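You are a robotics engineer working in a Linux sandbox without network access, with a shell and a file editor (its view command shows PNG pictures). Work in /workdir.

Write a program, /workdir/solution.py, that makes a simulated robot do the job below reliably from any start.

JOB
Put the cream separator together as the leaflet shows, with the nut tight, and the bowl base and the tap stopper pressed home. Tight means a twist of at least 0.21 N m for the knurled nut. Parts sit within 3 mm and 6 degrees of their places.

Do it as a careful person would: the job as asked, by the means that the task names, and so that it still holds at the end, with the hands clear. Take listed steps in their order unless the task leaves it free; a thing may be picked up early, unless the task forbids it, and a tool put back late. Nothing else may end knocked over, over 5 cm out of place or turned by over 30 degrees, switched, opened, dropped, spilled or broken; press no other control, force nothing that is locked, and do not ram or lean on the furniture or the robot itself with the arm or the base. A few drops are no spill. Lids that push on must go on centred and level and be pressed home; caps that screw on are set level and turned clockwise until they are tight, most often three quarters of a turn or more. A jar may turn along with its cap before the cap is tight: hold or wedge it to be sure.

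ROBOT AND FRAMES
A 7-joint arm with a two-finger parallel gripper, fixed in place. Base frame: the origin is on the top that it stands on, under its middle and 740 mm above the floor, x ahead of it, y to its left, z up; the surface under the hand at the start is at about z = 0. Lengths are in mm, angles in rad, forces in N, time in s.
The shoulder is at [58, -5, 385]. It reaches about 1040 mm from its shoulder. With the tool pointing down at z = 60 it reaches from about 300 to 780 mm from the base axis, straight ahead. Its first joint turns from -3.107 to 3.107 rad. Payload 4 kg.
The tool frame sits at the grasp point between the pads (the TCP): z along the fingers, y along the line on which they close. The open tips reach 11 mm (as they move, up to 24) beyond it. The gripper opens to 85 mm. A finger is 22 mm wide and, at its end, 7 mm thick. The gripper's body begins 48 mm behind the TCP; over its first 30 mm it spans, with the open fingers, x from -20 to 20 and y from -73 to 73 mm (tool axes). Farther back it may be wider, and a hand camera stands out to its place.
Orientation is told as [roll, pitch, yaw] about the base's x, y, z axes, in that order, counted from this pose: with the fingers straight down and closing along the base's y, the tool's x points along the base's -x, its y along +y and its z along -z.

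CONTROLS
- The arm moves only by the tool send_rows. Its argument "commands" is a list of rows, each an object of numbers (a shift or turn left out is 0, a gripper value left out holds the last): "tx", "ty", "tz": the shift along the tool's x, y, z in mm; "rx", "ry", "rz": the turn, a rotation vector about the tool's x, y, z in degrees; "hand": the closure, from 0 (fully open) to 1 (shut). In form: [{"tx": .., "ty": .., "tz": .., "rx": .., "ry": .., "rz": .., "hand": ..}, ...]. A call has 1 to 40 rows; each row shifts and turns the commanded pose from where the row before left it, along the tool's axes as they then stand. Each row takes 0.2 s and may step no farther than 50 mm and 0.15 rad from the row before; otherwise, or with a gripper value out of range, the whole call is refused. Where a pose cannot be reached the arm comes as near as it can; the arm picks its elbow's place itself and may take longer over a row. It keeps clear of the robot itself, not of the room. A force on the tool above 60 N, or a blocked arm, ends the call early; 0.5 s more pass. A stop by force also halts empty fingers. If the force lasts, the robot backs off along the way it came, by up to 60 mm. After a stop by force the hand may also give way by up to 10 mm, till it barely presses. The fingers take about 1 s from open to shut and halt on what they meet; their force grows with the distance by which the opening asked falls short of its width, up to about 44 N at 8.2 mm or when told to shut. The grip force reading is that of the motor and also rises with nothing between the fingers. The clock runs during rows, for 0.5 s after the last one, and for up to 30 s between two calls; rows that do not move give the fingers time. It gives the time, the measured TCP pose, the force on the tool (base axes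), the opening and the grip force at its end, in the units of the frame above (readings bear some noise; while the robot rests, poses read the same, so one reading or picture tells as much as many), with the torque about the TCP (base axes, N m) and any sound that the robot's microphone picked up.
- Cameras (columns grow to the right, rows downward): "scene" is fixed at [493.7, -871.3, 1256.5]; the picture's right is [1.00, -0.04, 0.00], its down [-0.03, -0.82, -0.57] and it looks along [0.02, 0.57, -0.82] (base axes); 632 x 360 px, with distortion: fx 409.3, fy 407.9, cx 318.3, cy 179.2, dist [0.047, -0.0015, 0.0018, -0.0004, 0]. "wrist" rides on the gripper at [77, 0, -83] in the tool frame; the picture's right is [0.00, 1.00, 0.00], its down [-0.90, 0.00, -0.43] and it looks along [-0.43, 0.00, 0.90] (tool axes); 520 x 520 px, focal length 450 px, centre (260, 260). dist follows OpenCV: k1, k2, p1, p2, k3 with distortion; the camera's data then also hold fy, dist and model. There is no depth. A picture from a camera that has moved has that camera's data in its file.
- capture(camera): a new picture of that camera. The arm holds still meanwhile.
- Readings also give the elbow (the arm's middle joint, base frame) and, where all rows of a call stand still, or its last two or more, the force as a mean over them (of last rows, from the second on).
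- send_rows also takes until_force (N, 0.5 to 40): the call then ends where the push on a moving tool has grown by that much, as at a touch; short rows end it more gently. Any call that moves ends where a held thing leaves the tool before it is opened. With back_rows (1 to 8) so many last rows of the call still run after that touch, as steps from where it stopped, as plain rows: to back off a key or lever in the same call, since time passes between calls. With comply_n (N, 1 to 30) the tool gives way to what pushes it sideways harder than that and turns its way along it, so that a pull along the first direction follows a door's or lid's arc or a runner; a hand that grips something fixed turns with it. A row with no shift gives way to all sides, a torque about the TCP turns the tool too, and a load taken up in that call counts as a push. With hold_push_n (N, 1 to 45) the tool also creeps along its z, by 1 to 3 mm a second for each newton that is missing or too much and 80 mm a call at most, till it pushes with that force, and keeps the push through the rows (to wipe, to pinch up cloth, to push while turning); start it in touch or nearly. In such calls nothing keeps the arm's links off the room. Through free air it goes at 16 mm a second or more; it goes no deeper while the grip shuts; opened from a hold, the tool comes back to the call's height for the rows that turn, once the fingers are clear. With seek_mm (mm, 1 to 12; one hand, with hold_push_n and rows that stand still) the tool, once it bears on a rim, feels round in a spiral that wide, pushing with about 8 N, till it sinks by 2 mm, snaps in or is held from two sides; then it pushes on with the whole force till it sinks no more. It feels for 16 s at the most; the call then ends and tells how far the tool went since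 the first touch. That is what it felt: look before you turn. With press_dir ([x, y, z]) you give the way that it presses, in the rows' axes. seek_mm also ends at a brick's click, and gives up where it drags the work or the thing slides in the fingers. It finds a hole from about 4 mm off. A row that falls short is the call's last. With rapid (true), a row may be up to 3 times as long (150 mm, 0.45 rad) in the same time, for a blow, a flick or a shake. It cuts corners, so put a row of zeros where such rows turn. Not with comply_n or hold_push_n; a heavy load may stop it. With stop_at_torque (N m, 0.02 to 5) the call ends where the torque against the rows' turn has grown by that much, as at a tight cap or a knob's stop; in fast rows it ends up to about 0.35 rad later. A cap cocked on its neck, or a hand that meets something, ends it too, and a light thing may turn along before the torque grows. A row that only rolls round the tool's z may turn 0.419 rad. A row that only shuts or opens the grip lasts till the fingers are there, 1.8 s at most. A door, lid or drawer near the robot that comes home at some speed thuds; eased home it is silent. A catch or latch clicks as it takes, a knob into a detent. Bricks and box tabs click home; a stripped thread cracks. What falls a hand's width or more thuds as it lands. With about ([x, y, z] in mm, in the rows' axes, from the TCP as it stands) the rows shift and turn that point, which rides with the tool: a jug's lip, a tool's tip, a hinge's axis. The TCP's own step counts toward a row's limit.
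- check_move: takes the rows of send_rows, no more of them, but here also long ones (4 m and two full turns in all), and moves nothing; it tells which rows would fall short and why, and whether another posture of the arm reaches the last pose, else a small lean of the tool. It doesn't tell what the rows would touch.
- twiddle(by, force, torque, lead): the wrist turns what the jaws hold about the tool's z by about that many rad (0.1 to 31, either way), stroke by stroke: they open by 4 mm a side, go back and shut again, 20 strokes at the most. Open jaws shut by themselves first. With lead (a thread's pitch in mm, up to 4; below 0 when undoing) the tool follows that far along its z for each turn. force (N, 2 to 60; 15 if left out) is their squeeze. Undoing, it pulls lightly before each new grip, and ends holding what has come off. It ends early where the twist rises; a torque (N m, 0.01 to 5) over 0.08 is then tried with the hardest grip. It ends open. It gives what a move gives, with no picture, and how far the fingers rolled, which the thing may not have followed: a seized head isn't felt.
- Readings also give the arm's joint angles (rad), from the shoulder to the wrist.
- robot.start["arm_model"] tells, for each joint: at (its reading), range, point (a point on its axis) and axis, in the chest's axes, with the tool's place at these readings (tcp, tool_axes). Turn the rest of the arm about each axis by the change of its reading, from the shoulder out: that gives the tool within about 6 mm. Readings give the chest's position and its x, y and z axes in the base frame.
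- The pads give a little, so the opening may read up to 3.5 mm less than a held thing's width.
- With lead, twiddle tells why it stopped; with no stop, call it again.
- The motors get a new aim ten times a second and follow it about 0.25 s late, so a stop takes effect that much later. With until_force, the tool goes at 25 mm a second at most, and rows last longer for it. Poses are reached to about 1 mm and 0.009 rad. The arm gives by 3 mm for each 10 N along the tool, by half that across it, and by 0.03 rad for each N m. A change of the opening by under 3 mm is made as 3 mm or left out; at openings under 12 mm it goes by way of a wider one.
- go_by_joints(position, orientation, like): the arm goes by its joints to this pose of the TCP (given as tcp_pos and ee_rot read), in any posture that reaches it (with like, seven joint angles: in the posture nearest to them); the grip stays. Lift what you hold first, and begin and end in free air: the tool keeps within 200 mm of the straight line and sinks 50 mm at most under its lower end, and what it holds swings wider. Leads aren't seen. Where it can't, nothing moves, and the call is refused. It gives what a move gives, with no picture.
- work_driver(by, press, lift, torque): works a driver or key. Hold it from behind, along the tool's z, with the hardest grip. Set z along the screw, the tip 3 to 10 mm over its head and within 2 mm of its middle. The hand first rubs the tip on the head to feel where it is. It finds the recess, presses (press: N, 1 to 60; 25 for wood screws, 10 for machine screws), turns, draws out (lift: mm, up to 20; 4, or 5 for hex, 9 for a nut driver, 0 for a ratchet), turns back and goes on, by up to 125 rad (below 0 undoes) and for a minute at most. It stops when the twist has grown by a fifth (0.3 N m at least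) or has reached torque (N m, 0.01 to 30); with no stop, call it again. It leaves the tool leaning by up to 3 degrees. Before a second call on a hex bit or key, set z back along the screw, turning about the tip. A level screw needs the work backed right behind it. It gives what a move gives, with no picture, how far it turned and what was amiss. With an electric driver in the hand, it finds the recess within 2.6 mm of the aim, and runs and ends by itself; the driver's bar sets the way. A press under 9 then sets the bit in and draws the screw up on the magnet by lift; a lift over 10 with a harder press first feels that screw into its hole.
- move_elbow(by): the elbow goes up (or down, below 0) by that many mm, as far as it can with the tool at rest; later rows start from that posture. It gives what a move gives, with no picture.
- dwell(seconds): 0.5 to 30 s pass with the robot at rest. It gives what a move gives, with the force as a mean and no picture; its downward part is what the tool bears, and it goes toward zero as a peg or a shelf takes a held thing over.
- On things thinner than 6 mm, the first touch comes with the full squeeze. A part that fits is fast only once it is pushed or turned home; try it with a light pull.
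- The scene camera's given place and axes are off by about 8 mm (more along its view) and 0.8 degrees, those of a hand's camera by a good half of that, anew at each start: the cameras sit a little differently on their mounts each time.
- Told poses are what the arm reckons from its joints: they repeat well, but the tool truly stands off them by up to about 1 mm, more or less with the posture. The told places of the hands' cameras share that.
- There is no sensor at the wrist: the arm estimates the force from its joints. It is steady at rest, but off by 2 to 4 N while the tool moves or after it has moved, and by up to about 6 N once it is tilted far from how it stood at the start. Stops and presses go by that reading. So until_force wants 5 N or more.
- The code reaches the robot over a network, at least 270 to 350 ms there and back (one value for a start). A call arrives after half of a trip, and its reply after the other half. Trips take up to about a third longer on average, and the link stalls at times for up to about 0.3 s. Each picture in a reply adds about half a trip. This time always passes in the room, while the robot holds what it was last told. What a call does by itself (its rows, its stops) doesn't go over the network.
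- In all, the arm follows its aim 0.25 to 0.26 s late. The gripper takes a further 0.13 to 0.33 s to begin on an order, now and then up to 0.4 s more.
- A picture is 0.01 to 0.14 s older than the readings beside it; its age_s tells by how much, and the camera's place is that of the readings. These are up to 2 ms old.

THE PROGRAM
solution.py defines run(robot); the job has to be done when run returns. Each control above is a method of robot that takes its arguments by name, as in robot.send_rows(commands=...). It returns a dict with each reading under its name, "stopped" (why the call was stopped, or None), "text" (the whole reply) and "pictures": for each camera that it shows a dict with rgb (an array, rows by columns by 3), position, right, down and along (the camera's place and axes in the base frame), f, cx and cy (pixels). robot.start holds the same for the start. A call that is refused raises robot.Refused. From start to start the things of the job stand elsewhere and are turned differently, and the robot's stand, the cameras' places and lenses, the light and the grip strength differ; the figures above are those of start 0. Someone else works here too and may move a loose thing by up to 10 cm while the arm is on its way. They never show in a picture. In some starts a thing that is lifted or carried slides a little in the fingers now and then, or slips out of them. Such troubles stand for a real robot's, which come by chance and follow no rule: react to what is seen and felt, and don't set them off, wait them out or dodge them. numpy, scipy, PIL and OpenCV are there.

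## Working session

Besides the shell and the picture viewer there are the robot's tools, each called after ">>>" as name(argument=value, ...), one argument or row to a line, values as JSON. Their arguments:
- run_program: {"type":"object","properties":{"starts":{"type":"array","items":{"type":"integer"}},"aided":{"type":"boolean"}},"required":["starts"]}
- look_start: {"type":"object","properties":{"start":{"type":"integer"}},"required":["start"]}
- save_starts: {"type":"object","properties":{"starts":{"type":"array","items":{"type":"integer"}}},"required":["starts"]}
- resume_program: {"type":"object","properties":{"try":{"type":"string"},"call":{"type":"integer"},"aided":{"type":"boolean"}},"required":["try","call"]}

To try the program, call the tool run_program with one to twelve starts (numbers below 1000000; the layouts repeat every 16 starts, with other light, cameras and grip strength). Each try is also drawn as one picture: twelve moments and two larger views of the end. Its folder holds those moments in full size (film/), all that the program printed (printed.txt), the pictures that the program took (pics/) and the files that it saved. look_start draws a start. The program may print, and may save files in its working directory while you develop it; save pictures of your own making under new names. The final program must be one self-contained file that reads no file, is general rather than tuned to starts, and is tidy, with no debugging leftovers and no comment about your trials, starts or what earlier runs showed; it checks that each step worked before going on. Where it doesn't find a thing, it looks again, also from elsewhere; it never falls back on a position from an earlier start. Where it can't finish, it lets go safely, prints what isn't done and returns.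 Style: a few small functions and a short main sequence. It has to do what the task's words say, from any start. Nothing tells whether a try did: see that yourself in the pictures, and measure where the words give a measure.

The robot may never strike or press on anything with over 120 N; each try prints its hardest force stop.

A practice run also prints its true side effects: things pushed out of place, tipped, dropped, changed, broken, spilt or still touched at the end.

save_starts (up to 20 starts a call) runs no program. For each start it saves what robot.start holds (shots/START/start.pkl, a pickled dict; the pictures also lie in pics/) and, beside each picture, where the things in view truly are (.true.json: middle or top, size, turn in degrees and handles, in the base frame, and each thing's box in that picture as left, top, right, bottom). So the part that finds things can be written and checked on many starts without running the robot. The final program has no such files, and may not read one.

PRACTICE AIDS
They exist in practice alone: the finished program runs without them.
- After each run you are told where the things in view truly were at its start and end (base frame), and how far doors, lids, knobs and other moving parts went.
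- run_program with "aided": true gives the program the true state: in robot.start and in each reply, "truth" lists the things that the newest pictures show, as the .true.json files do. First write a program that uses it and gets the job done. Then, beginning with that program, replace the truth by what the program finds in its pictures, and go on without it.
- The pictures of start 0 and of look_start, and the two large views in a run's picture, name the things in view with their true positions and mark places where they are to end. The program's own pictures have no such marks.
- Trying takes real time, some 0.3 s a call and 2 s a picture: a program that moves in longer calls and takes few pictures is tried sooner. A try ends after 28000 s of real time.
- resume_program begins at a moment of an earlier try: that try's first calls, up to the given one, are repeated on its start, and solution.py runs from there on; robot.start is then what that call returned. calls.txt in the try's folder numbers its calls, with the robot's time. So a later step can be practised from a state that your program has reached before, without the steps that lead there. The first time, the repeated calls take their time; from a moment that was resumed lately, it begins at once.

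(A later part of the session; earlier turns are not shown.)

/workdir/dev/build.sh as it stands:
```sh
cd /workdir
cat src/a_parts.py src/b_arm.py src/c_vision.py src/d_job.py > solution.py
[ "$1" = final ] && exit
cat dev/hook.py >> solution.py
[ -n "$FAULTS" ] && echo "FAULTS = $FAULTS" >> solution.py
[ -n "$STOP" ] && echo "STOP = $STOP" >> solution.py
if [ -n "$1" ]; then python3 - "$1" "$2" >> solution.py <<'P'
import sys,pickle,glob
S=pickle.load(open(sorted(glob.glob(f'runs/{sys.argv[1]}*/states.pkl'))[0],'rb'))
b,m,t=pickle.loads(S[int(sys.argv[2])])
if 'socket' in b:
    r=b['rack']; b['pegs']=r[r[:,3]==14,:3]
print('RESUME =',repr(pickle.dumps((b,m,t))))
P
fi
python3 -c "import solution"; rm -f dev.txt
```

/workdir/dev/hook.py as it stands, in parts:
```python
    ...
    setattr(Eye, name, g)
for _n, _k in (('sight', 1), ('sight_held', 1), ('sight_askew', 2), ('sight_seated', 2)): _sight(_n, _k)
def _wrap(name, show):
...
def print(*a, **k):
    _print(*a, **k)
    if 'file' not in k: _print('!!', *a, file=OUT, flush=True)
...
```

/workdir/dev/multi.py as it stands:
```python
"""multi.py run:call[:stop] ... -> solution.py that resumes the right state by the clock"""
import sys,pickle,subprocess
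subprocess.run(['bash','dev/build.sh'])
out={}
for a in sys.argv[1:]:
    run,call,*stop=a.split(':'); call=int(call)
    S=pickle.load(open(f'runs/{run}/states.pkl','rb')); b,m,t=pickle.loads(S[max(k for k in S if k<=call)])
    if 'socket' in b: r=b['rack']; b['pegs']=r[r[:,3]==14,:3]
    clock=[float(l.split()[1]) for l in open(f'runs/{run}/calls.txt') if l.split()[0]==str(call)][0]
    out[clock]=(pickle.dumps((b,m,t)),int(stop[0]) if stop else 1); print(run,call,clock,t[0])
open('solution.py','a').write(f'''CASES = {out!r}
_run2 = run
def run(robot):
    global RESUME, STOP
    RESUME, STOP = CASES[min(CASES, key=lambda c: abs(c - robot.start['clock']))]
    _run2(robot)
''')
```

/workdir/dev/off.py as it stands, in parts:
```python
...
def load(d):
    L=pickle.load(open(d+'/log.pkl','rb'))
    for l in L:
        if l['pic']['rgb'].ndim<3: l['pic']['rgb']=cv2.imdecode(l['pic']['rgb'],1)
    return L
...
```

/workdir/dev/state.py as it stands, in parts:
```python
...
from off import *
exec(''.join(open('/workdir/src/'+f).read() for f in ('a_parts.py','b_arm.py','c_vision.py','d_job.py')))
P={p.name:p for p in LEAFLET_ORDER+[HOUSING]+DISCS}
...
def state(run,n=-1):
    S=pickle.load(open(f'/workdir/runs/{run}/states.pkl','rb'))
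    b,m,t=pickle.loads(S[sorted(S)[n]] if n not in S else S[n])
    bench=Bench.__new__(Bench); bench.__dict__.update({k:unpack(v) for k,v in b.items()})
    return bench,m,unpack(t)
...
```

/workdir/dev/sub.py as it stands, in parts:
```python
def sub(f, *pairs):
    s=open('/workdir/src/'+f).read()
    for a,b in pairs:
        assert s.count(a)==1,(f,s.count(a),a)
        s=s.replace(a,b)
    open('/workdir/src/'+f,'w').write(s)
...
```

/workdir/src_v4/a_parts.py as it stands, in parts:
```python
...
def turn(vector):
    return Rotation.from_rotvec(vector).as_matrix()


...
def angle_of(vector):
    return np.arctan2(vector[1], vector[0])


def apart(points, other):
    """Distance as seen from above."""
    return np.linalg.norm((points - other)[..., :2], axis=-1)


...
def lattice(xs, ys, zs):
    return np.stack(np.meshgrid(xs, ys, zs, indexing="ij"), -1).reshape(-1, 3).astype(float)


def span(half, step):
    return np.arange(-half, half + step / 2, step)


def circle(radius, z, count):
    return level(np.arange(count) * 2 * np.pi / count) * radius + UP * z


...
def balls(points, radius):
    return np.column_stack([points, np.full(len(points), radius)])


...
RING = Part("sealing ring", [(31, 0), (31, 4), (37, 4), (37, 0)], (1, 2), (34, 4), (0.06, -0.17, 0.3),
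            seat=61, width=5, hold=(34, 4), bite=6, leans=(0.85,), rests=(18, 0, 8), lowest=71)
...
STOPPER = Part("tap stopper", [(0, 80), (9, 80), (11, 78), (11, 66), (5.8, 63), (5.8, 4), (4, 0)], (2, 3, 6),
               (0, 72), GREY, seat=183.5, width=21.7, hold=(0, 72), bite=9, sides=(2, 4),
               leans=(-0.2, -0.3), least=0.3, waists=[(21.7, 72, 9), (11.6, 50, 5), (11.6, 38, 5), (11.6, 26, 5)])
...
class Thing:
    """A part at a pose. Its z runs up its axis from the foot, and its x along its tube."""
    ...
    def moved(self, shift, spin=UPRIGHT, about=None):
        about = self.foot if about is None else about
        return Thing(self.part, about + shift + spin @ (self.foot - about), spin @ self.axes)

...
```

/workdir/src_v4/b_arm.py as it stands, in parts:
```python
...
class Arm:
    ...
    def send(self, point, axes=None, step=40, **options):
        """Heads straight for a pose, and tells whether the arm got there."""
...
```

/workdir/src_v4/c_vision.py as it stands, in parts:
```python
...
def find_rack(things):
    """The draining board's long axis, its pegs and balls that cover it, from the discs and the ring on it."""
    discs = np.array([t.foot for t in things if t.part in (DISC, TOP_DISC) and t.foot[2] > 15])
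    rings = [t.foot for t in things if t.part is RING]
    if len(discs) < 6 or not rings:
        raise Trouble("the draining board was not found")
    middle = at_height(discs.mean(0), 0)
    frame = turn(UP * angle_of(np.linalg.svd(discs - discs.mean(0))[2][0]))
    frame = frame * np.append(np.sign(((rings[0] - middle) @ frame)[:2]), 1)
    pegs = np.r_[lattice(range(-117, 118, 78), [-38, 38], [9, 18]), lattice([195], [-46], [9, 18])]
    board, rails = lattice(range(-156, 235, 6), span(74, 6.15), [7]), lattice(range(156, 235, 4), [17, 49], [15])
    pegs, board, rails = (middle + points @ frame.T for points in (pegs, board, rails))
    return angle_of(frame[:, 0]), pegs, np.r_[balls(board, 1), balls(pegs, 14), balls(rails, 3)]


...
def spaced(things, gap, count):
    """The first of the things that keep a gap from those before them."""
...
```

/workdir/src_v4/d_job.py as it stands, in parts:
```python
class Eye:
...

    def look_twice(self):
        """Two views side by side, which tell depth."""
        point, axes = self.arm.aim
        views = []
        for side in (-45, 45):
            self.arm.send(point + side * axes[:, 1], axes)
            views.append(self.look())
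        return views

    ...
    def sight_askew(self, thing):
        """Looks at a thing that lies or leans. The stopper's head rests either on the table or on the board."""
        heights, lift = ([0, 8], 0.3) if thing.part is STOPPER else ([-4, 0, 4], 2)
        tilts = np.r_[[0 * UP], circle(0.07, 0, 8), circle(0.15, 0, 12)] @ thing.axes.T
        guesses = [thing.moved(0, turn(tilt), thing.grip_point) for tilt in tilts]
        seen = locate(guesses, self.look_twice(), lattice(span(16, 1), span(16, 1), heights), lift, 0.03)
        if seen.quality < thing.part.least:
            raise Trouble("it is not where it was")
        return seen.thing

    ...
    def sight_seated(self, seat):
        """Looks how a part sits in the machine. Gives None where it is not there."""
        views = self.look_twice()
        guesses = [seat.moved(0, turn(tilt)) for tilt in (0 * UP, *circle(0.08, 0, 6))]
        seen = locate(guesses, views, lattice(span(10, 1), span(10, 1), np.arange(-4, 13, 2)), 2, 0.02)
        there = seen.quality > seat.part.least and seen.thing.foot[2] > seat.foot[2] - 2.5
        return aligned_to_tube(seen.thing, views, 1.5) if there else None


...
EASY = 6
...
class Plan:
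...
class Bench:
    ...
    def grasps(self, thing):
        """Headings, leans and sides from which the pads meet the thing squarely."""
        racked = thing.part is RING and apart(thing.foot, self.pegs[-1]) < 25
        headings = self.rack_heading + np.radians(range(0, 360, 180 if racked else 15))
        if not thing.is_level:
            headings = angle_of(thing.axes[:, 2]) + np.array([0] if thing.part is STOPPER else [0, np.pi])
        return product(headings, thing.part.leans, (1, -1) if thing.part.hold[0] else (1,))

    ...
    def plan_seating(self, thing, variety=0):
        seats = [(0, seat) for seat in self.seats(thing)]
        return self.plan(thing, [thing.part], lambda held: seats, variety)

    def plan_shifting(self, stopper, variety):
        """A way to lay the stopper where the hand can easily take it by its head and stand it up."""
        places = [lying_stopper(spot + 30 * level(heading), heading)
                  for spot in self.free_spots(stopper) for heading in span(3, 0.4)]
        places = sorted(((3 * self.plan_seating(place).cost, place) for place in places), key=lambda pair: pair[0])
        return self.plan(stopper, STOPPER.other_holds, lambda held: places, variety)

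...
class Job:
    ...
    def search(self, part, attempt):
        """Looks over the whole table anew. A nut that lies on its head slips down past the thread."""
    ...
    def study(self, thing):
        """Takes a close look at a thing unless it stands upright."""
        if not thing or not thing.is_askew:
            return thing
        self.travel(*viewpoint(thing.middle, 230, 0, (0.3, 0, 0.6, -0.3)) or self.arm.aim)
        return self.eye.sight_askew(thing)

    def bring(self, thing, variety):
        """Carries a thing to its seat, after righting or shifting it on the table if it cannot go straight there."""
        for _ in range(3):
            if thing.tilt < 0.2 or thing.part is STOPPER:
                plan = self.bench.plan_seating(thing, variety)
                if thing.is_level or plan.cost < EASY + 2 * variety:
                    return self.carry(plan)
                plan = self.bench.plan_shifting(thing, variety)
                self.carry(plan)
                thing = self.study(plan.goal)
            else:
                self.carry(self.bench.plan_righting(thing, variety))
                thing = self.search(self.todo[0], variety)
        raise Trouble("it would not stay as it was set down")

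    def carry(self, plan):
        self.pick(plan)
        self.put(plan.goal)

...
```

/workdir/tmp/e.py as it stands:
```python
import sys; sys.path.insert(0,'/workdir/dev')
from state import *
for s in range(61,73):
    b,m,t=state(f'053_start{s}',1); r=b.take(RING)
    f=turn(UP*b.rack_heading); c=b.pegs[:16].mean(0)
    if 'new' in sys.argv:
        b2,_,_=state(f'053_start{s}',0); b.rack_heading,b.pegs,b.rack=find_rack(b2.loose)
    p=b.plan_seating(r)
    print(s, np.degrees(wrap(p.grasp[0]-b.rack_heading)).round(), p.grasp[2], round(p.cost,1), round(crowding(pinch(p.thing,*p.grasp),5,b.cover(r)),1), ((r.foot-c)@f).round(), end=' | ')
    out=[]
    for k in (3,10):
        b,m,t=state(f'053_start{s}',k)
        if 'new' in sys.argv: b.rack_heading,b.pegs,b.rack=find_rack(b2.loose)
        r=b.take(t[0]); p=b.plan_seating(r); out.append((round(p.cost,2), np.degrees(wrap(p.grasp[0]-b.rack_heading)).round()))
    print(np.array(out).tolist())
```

View /workdir/tmp/s.png

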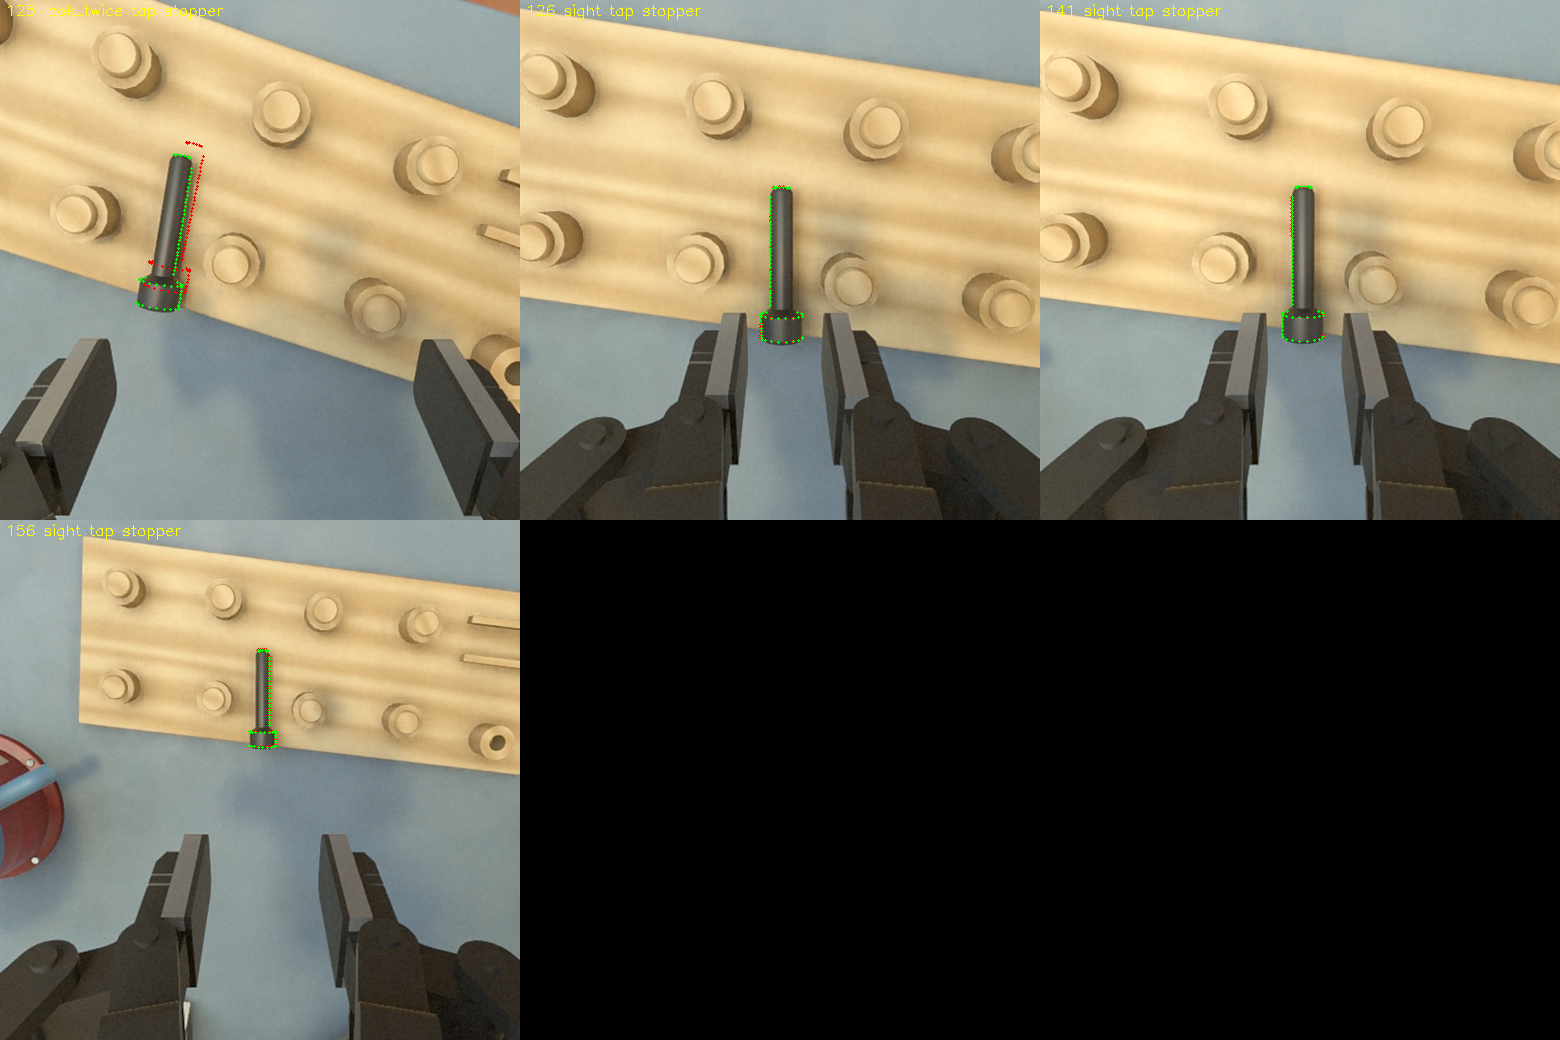

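```bash
cd /workdir; cat dev/sub.py; python3 - <<'E'
import sys; sys.path.insert(0,'dev')
from sub import *
sub('c_vision.py',
('''    pegs = np.r_[lattice(range(-117, 118, 78), [-38, 38], [9, 18]), lattice([195], [-46], [9, 18])]
    board, rails = lattice(range(-156, 235, 6), span(74, 6.15), [7]), lattice(range(156, 235, 4), [17, 49], [15])
    pegs, board, rails = (middle + points @ frame.T for points in (pegs, board, rails))
    return angle_of(frame[:, 0]), pegs, np.r_[balls(board, 1), balls(pegs, 14), balls(rails, 3)]
''','''    pegs = np.r_[lattice(range(-117, 118, 78), [-38, 38], [0]), [[195, -46, 0]]]
    board, rails = lattice(range(-156, 235, 6), span(74, 6.15), [7]), lattice(range(156, 235, 4), [17, 49], [15])
    pegs, board, rails = (middle + points @ frame.T for points in (pegs, board, rails))
    posts = np.vstack([peg + circle(12, z, 12) for peg in pegs for z in (12, 18, 24, 30)])
    return angle_of(frame[:, 0]), pegs, np.r_[balls(board, 1), balls(posts, 3), balls(rails, 3)]
'''))
sub('d_job.py',
('''    def look_twice(self):
        """Two views side by side, which tell depth."""
        point, axes = self.arm.aim
        views = []
        for side in (-45, 45):
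            self.arm.send(point + side * axes[:, 1], axes)
''','''    def look_in_depth(self, count):
        """Views from places side by side. With three, lines of any direction show their depth."""
        point, axes = self.arm.aim
        views = []
        for along, across, _ in circle(45, 0, count):
            self.arm.send(point + axes @ [across, -along, 0], axes)
'''),
('''        """Looks at a thing that lies or leans. The stopper's head rests either on the table or on the board."""
        heights, lift = ([0, 8], 0.3) if thing.part is STOPPER else ([-4, 0, 4], 2)
''','''        """Looks at a thing that lies or leans."""
'''),
('self.look_twice(), lattice(span(16, 1), span(16, 1), heights), lift, 0.03)','self.look_in_depth(3), lattice(span(16, 1), span(16, 1), [-4, 0, 4, 8]), 2, 0.03)'),
('views = self.look_twice()','views = self.look_in_depth(2)'),
('''        racked = thing.part is RING and apart(thing.foot, self.pegs[-1]) < 25
        headings = self.rack_heading + np.radians(range(0, 360, 180 if racked else 15))
''','''        headings = self.rack_heading + np.radians(range(0, 360, 15))
'''),
('''                if thing.is_level or plan.cost < EASY + 2 * variety:
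                    return self.carry(plan)
                plan = self.bench.plan_shifting(thing, variety)
                self.carry(plan)
                thing = self.study(plan.goal)
''','''                easy = thing.is_level or plan.cost < EASY + variety
                shift = Plan(np.inf) if easy else self.bench.plan_shifting(thing, variety)
                if plan.cost <= shift.cost:
                    return self.carry(plan)
                self.carry(shift)
                thing = self.study(shift.goal)
'''))
E
sed -i "s/('sight_askew', 2)/('sight_askew', 3)/" dev/hook.py
python3 - <<'E'
import re
s=open('/workdir/dev/multi.py').read()
s=s.replace("""    if 'socket' in b: r=b['rack']; b['pegs']=r[r[:,3]==14,:3]
""","""    if (b['rack'][:,3]==14).any():
        import numpy as np
        r=b['rack']; pegs=r[r[:,3]==14,:3]; pegs=pegs[pegs[:,2]<10]*[1,1,0]; a=np.arange(12)*np.pi/6
        posts=np.vstack([np.c_[p[0]+12*np.cos(a),p[1]+12*np.sin(a),0*a+z,0*a+3] for p in pegs for z in (12,18,24,30)])
        b['pegs']=pegs; b['rack']=np.r_[r[r[:,3]!=14],posts]
""")
open('/workdir/dev/multi.py','w').write(s)
E
sed -i 's/c=b.pegs\[:16\].mean(0)/c=b.pegs[:16].mean(0)/' tmp/e.py; python3 tmp/e.py new
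cat > tmp/d.py <<'E'
import sys; sys.path.insert(0,'/workdir/dev')
from state import *
np.set_printoptions(precision=1,suppress=True)
for s in range(61,73):
    run=f'053_start{s}'
    bench,m,todo=state(run,-1); b2,_,_=state(run,0); bench.rack_heading,bench.pegs,bench.rack=find_rack(b2.loose); bench.loose=[]
    L=load('/workdir/runs/'+run)
    idx=[i for i,l in enumerate(L) if l.get('kind')=='sight_askew' and l['part']=='tap stopper']
    for i in idx[::2][:2]:
        t=Thing(STOPPER,*L[i]['seen']); p=bench.plan_seating(t,0); o=f"{s} {i} head {t.grip_point} seat {p.cost:.1f}"
        if p.cost>EASY:
            p=bench.plan_shifting(t,0); o+=f" shift {p.cost:.1f} lean {p.grasp[1]:.1f} hold {p.thing.part.hold[1]} to {p.goal.middle}"
        print(o,flush=True)
E
python3 tmp/d.py
```

```text
def sub(f, *pairs):
    s=open('/workdir/src/'+f).read()
    for a,b in pairs:
        assert s.count(a)==1,(f,s.count(a),a)
        s=s.replace(a,b)
    open('/workdir/src/'+f,'w').write(s)
def between(f,a,b,new):
    s=open('/workdir/src/'+f).read()
    i=s.index(a); j=s.index(b,i+1) if b else len(s)
    open('/workdir/src/'+f,'w').write(s[:i]+new+s[j:])
61 -180.0 1 34.9 2.2 [195.  33.   4.] | [[23.42, 135.0], [1.84, 105.0]]
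62 -180.0 1 33.9 2.2 [195.  33.   4.] | [[21.94, 135.0], [1.73, 105.0]]
63 -180.0 1 34.1 2.2 [195.  33.   4.] | [[23.07, 135.0], [1.74, 120.0]]
64 -180.0 1 33.1 2.3 [195.  33.   4.] | [[21.45, 135.0], [1.63, 105.0]]
65 -180.0 1 33.3 2.2 [195.  33.   4.] | [[21.75, 135.0], [1.68, 105.0]]
66 -180.0 1 32.6 2.2 [195.  33.   4.] | [[21.2, 135.0], [1.75, 120.0]]
67 -180.0 1 34.9 2.2 [195.  33.   4.] | [[23.07, 135.0], [1.88, 120.0]]
68 -180.0 1 33.6 2.2 [195.  33.   4.] | [[22.37, 135.0], [1.82, 105.0]]
69 -180.0 1 33.2 2.2 [195.  33.   4.] | [[21.69, 135.0], [1.63, 105.0]]
70 0.0 -1 34.3 2.3 [195.  33.   4.] | [[22.74, 135.0], [1.73, 105.0]]
71 -180.0 1 33.8 2.3 [195.  32.   4.] | [[22.82, 135.0], [1.77, 105.0]]
72 -180.0 1 33.2 2.2 [195.  33.   4.] | [[22.16, 135.0], [1.74, 105.0]]
61 113 head [ 242.  -336.    11.1] seat 43.1 shift 11.2 lean -0.4 hold 26 to [ 241.  -152.5    8.4]
61 127 head [ 241.8 -338.6   18.8] seat 32.7 shift 8.3 lean -0.3 hold 26 to [698.8 151.3   8.4]
62 96 head [ 189.9 -340.1   11.1] seat inf shift 7.5 lean 0.0 hold 72 to [660.8 -79.4   8.4]
62 100 head [ 664.7 -111.4   11. ] seat 2.2
63 96 head [ 149.9 -211.    11.2] seat inf shift 6.5 lean -0.1 hold 26 to [549.9 230.1   8.4]
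63 100 head [577.2 212.4  11. ] seat 2.0
64 117 head [ 200.7 -326.4   11.1] seat 1.9
65 107 head [ 149.9 -263.5   11.1] seat 2.0
66 95 head [ 328.2 -101.1   11.2] seat 1.8
67 109 head [ 169.8 -322.3   11. ] seat 2.1
67 124 head [ 398.6 -184.2   19. ] seat inf shift 10.2 lean 0.3 hold 72 to [627.7 -76.1   8.4]
68 110 head [ 193.8 -351.7   11.4] seat 3.7
69 94 head [ 503.7 -311.7   11. ] seat 8.8 shift 6.4 lean 0.0 hold 26 to [376.4 -64.    8.4]
69 98 head [394.5 -90.8  11. ] seat 2.0
70 98 head [ 156.9 -343.2   11. ] seat 1.9
71 107 head [ 278.8 -413.5   19.1] seat 3.2
72 94 head [301.8 -66.6  11. ] seat inf shift 6.3 lean 0.0 hold 26 to [ 398.4 -100.3    8.4]
72 99 head [ 404.  -131.2   10.9] seat 3.5
```

```bash
cd /workdir; sed -n '537,548p' runs/053_start67/calls.txt | cut -c1-150; python3 dev/multi.py 053_start61:532 053_start67:545
```

```text
537 1102.2 s send_rows
538 1104.7 s send_rows
539 1110.2 s send_rows
540 1111.6 s send_rows
541 1112.9 s send_rows
542 1115.5 s send_rows
543 1117.8 s send_rows
544 1119.2 s send_rows
545 1120.4 s send_rows
546 1120.9 s capture
547 1123.3 s send_rows
548 1123.6 s capture
053_start61 532 1077.4 ('P', 'tap stopper')
053_start67 545 1120.4 ('P', 'tap stopper')
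```

>>> resume_program(
  try="053_start61",
  call=532,
)

```text
start 61: the program ran to its end; ended at 1225 s after 61 calls; force stops 0; side effects: none; picture: runs/054_start61/film.png
truly, at the start (base frame, mm): sealing ring middle [311.0, -415.0, 20.0], turned 47.0 degrees; milk distributor middle [601.0, -9.0, 28.0], turned 39.0 degrees; bowl disc middle [368.0, -362.0, 27.0], turned 47.0 degrees; bowl disc middle [422.0, -305.0, 27.0], turned 47.0 degrees; bowl disc middle [475.0, -248.0, 27.0], turned 47.0 degrees; bowl disc middle [529.0, -191.0, 27.0], turned 47.0 degrees; bowl disc middle [313.0, -310.0, 27.0], turned 47.0 degrees; bowl disc middle [366.0, -253.0, 27.0], turned 47.0 degrees; bowl disc middle [420.0, -196.0, 27.0], turned 47.0 degrees; top disc middle [473.0, -139.0, 31.0], turned 47.0 degrees; bowl hood middle [818.0, 141.0, 34.0], turned -44.0 degrees; milk spout middle [565.0, 189.0, 21.0], turned 31.0 degrees; cream spout middle [716.0, 369.0, 23.0], turned -136.0 degrees; float chamber middle [389.0, 32.0, 19.0], turned -113.0 degrees; float middle [915.0, 185.0, 12.0], turned -72.0 degrees; milk tank middle [243.0, -153.0, 37.0], turned 63.0 degrees
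truly, at the end (base frame, mm): milk spout middle [507.0, 17.0, 92.0], turned 168.0 degrees; cream spout middle [538.0, 61.0, 128.0], turned -59.0 degrees; float chamber middle [513.0, 47.0, 162.0], turned -84.0 degrees; milk tank middle [513.0, 48.0, 210.0], turned 166.0 degrees; tap stopper middle [513.0, 48.0, 223.0], turned -104.0 degrees; cream separator leaflet middle [277.0, 218.0, 133.0], turned 42.0 degrees
```

```bash
cd /workdir; cut -c1-230 runs/054_start61/dev.txt; cat runs/054_start61/printed.txt; tail -c 400 solution.py
```

```text
== tap stopper #0 t=0 real=1805 cpu=1
  [2] #8 askew q=0.55/0.56 d=[4.8 2.4 6.4] turn=[ 0.8 -1.8  2.7] at=[ 182.5 -374.6    9.2] 
  [3] #12 loose q=0.51/0.51 d=[-2.4 -1.3  0. ] turn=[ 0.2 -0.2 -0.3] at=[ 180.  -375.8    9. ] 
  picked cost=8.8 swing=-1.32 lean=-0.30 side=1 hold=26 w=11.6 goal=[698.8 151.3   8.4] tilt=1.49 fall=-0
  [4] #21 held q=0.45/0.59 d=[ 0.9 -1.5  1.7] turn=[ 3.   0.7 -0.1] at=[708.2 111.4 274. ] 
    #23 send [7] p=[703.1, 136.2, 32.2] F=[1.2, -0.6, -0.2] w=11.6    stopped in row 28: force
  lowered ok swing=-1.55 lean=-0.20 dz=4.2 miss=[1.2 0.2]
  [7] #33 askew q=0.65/0.65 d=[0.1 3.2 1.6] turn=[ 0.4  0.1 -0. ] at=[707.9 115.7   6.2] 
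  [8] #37 loose q=0.72/0.72 d=[-0.5 -1.5 -0. ] turn=[-0.4 -0.1 -0.2] at=[707.2 114.1   6.7] 
  picked cost=2.0 swing=1.62 lean=-0.30 side=1 hold=72 w=21.6
  [9] #44 held q=0.62/0.63 d=[ 0.2  0.6 -0. ] turn=[-0.4 -0.3 -0. ] at=[512.9  48.3 265.4] 
    #46 send [7] p=[512.0, 32.4, 264.1] F=[2.1, 0.3, 1.4] w=21.6    stopped in row 9: force
  lowered ok swing=1.46 lean=1.20 dz=0.2 miss=[-0.3  1.4]
  [11] #53 seated q=0.57/0.57 d=[-0.5  0.   0.5] turn=[ 0.  -0.2 -0. ] at=[513.2  47.5 184.3] 
    #57 send [40] p=[513.9, 47.3, 287.4] F=[-0.1, -0.4, 3.7] w=0.0 snap   stopped in row 7: force
end #61 t=1224.8 real=1946 cpu=17
\n\x87\x94R\x94(K\x01K\x06\x85\x94h\x12\x89C0\x8a\x8c\xa1\xfa\x8d\xf3\xf8\xbf@3\'*F\xa4\xc4\xbfX\xefL\xfc\xb6\xde\x1d\xc0\x88\xbc{\x81\x86\xa2h?\x8f\xea\x03\x1b\xf2\xb9C?\x0f\x15\x83I\n\xa3g\xbf\x94t\x94b]\x94\x8c\x01P\x94h \x86\x94a\x87\x94.', 1)}
_run2 = run
def run(robot):
    global RESUME, STOP
    RESUME, STOP = CASES[min(CASES, key=lambda c: abs(c - robot.start['clock']))]
    _run2(robot)
```

>>> resume_program(
  try="053_start67",
  call=545,
)

```text
start 67: the program ran to its end; ended at 1348 s after 99 calls; force stops 0; side effects: none; picture: runs/055_start67/film.png
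truly, at the start (base frame, mm): sealing ring middle [325.0, -383.0, 20.0], turned 42.0 degrees; milk distributor middle [627.0, -78.0, 28.0], turned 124.0 degrees; bowl disc middle [386.0, -335.0, 27.0], turned 42.0 degrees; bowl disc middle [445.0, -283.0, 27.0], turned 42.0 degrees; bowl disc middle [503.0, -231.0, 27.0], turned 42.0 degrees; bowl disc middle [561.0, -179.0, 27.0], turned 42.0 degrees; bowl disc middle [336.0, -278.0, 27.0], turned 42.0 degrees; bowl disc middle [394.0, -226.0, 27.0], turned 42.0 degrees; bowl disc middle [452.0, -174.0, 27.0], turned 42.0 degrees; top disc middle [510.0, -122.0, 31.0], turned 42.0 degrees; bowl hood middle [817.0, 48.0, 34.0], turned 31.0 degrees; milk spout middle [633.0, 190.0, 21.0], turned -115.0 degrees; cream spout middle [740.0, 373.0, 23.0], turned -21.0 degrees; float chamber middle [388.0, 19.0, 19.0], turned -68.0 degrees; float middle [872.0, 185.0, 12.0], turned -84.0 degrees; milk tank middle [216.0, -112.0, 37.0], turned 54.0 degrees
truly, at the end (base frame, mm): milk spout middle [505.0, 18.0, 92.0], turned 166.0 degrees; cream spout middle [539.0, 61.0, 128.0], turned -61.0 degrees; float chamber middle [514.0, 46.0, 162.0], turned -54.0 degrees; milk tank middle [514.0, 47.0, 210.0], turned 81.0 degrees; tap stopper middle [514.0, 47.0, 223.0], turned 58.0 degrees; cream separator leaflet middle [331.0, 259.0, 133.0], turned 42.0 degrees
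tap stopper: it is not where it was
```

```bash
cd /workdir; grep -v "seated NONE" runs/055_start67/dev.txt | cut -c1-200; bash dev/build.sh final; awk 'length>120 {print FILENAME": "FNR": "length": "$0}' src/*.py; python3 -m pyflakes solution.py 2>&1 | head; python3 - <<'E'
import ast,re
s=open('/workdir/solution.py').read(); t=ast.parse(s)
names=[n.name for n in ast.walk(t) if isinstance(n,(ast.FunctionDef,ast.ClassDef))]+[x.id for n in t.body if isinstance(n,ast.Assign) for tg in n.targets for x in ast.walk(tg) if isinstance(x,ast.Name)]+[a.asname or a.name for n in t.body if isinstance(n,(ast.Import,ast.ImportFrom)) for a in n.names]
print([n for n in names if len(re.findall(r'\b'+n+r'\b',s))<2])
print(sorted(((n.end_lineno-n.lineno+1,n.name) for n in ast.walk(t) if isinstance(n,ast.FunctionDef)),reverse=True)[:8])
E
```

```text
== tap stopper #0 t=0 real=1610 cpu=1
  [2] #8 askew NONE q=0.07/0.12 d=[ 9.4 -7.9 -4.8] turn=[ 0.4 -2.2 -0.8] at=[ 255.5 -320.4    3.2] 
!! tap stopper: it is not where it was
loose 1/1  stopper[ 457 -238    5]/85
  [17] #47 askew q=0.70/0.70 d=[-5.   6.1  8.5] turn=[ 0.1 -0.2  2. ] at=[ 453.5 -230.4   13.9] 
  [18] #51 loose q=0.62/0.62 d=[-0.3  0.3 -0. ] turn=[0. 0. 0.] at=[ 453.2 -230.    13.9] 
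  picked cost=9.9 swing=-0.17 lean=0.30 side=1 hold=72 w=21.6 goal=[627.7 -76.1   8.4] tilt=1.49 fall=-0
  [19] #58 held q=0.71/0.78 d=[0.5 1.4 0. ] turn=[ 0.7  0.1 -0.1] at=[620.7 -34.6 272.2] 
    #60 send [7] p=[633.8, -113.5, 30.2] F=[0.0, -0.6, -0.5] w=21.6    stopped in row 28: force
  lowered ok swing=1.94 lean=0.28 dz=0.8 miss=[-0.1  1. ]
  [22] #70 askew q=0.67/0.66 d=[0.4 1.1 0.1] turn=[0.3 0.1 0.3] at=[620.9 -35.8   5.7] 
  [23] #74 loose q=0.72/0.72 d=[-0.1 -0.2 -0. ] turn=[ 0.1  0.  -0. ] at=[620.8 -36.    5.8] 
  picked cost=2.1 swing=-1.33 lean=-0.30 side=1 hold=72 w=21.6
  [24] #81 held q=0.61/0.68 d=[ 0.4  0.2 -0. ] turn=[-0.3 -0.2 -0. ] at=[516.1  45.6 265.7] 
    #84 send [7] p=[512.6, 30.4, 263.3] F=[1.6, -1.0, 0.6] w=21.6    stopped in row 9: force
  lowered ok swing=1.40 lean=1.20 dz=0.4 miss=[-0.6  0.9]
  [26] #91 seated q=0.59/0.59 d=[-0.9 -0.2  0.4] turn=[ 0.2 -0.2  0. ] at=[514.3  47.1 183.7] 
    #95 send [40] p=[514.2, 47.0, 287.5] F=[-0.5, -1.6, 1.3] w=0.0 snap   stopped in row 7: force
end #99 t=1348.2 real=1812 cpu=27
src/c_vision.py: 317: 127:         best.flat[cells[better]], circles[cells[better], 0], circles[cells[better], 1] = votes[better], centres[better], normal
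src/c_vision.py: 386: 121:         for thing in spaced([thing for _, thing in sorted(ranked, key=lambda pair: -pair[0])], 0.8 * part.radius, count):
src/d_job.py: 79: 123:         guesses = [thing.moved(0, turn(axes[:, 1] * a), point + axes[:, 2] * 15) for a in sorted(span(0.3, 0.05), key=abs)]
python3.13: No module named pyflakes
['run']
[(23, 'find_things'), (20, 'seat'), (18, 'send'), (18, 'circles_in'), (18, 'calibrate'), (17, 'strain'), (16, 'inspect'), (15, 'run')]
```

```bash
cd /workdir; python3 - <<'E'
import sys; sys.path.insert(0,'dev')
from sub import *
sub('c_vision.py',
('''        best.flat[cells[better]], circles[cells[better], 0], circles[cells[better], 1] = votes[better], centres[better], normal
''','''        cells = cells[better]
        best.flat[cells], circles[cells, 0], circles[cells, 1] = votes[better], centres[better], normal
'''),
('''        for thing in spaced([thing for _, thing in sorted(ranked, key=lambda pair: -pair[0])], 0.8 * part.radius, count):
''','''        ranked.sort(key=lambda pair: -pair[0])
        for thing in spaced([thing for _, thing in ranked], 0.8 * part.radius, count):
'''))
sub('d_job.py',
('''        guesses = [thing.moved(0, turn(axes[:, 1] * a), point + axes[:, 2] * 15) for a in sorted(span(0.3, 0.05), key=abs)]
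''','''        swivels = sorted(span(0.3, 0.05), key=abs)
        guesses = [thing.moved(0, turn(axes[:, 1] * angle), point + axes[:, 2] * 15) for angle in swivels]
'''))
E
python3 - <<'E'
import glob,re,collections
import numpy as np
D=collections.defaultdict(list)
for f in glob.glob('/workdir/runs/05[3]_*/dev.txt'):
    part=None
    for l in open(f):
        if l.startswith('=='): part=l[3:l.index('#')].strip()
        m=re.search(r'\] #\d+ (\w+)( NONE)? q=([\d.]+)/([\d.]+)',l)
        if m: D[part,m[1],bool(m[2])].append(float(m[4]))
for k in sorted(D): 
    if k[1] in('seated','loose'): print(k,len(D[k]),min(D[k]),round(np.median(D[k]),2),max(D[k]))
E
grep -h '!!' runs/053_*/dev.txt | sort | uniq -c
```

```text
('bowl base', 'loose', False) 12 0.68 0.74 0.79
('bowl base', 'loose', True) 1 0.07 0.07 0.07
('bowl base', 'seated', False) 12 0.82 0.88 0.93
('bowl base', 'seated', True) 2 0.1 0.11 0.11
('bowl disc', 'loose', False) 84 0.81 0.86 0.93
('bowl disc', 'seated', False) 84 0.65 0.7 0.76
('bowl hood', 'loose', False) 13 0.77 0.8 0.88
('bowl hood', 'seated', False) 12 0.82 0.83 0.85
('bowl hood', 'seated', True) 2 0.25 0.25 0.25
('cream spout', 'loose', False) 13 0.66 0.76 0.9
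('cream spout', 'seated', False) 12 0.91 0.94 0.97
('cream spout', 'seated', True) 2 0.22 0.23 0.24
('float', 'loose', False) 15 0.54 0.86 0.88
('float', 'seated', False) 14 0.61 0.68 0.71
('float', 'seated', True) 2 0.44 0.44 0.45
('float chamber', 'loose', False) 12 0.67 0.86 0.88
('float chamber', 'seated', False) 12 0.78 0.82 0.86
('knurled nut', 'loose', False) 12 0.83 0.88 0.88
('knurled nut', 'seated', False) 29 0.71 0.78 0.85
('milk distributor', 'loose', False) 13 0.83 0.86 0.9
('milk distributor', 'seated', False) 12 0.65 0.68 0.71
('milk distributor', 'seated', True) 2 0.35 0.36 0.38
('milk spout', 'loose', False) 12 0.71 0.91 0.95
('milk spout', 'seated', False) 12 0.73 0.78 0.8
('milk tank', 'loose', False) 12 0.83 0.88 0.93
('milk tank', 'loose', True) 1 0.02 0.02 0.02
('milk tank', 'seated', False) 12 0.93 0.95 0.95
('milk tank', 'seated', True) 2 0.2 0.22 0.24
('sealing ring', 'loose', False) 12 0.7 0.76 0.84
('sealing ring', 'seated', False) 13 0.67 0.74 0.8
('tap stopper', 'loose', False) 25 0.48 0.69 0.75
('tap stopper', 'loose', True) 1 0.23 0.23 0.23
('tap stopper', 'seated', False) 11 0.52 0.65 0.72
('tap stopper', 'seated', True) 24 0.1 0.14 0.18
('top disc', 'loose', False) 12 0.83 0.92 0.94
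('top disc', 'seated', False) 12 0.74 0.8 0.82
      1 !! Stopped: the tap stopper could not be put in. Not done: tap stopper.
      1 !! bowl base: it is not where it was
      1 !! bowl hood: it slipped out of the fingers
      1 !! cream spout: the fingers missed it
      1 !! float: the fingers missed it
      1 !! milk distributor: the fingers missed it
      1 !! milk tank: it is not where it was
      1 !! tap stopper: it is not where it was
      1 !! tap stopper: it slipped out of the fingers
      1 !! tap stopper: the arm did not get where it was sent
      9 !! tap stopper: the fingers met something on their way down
```

```bash
cd /workdir; bash dev/build.sh final; cp -r src src_v5; cp solution.py tmp/final_v5.py; python3 -c "import solution; print('ok')"; awk 'length>120' solution.py | wc -l; wc -l solution.py; grep -n -i "open(\|pickle\|debug\|dbg\|trial" solution.py
```

```text
ok
0
1355 solution.py
```

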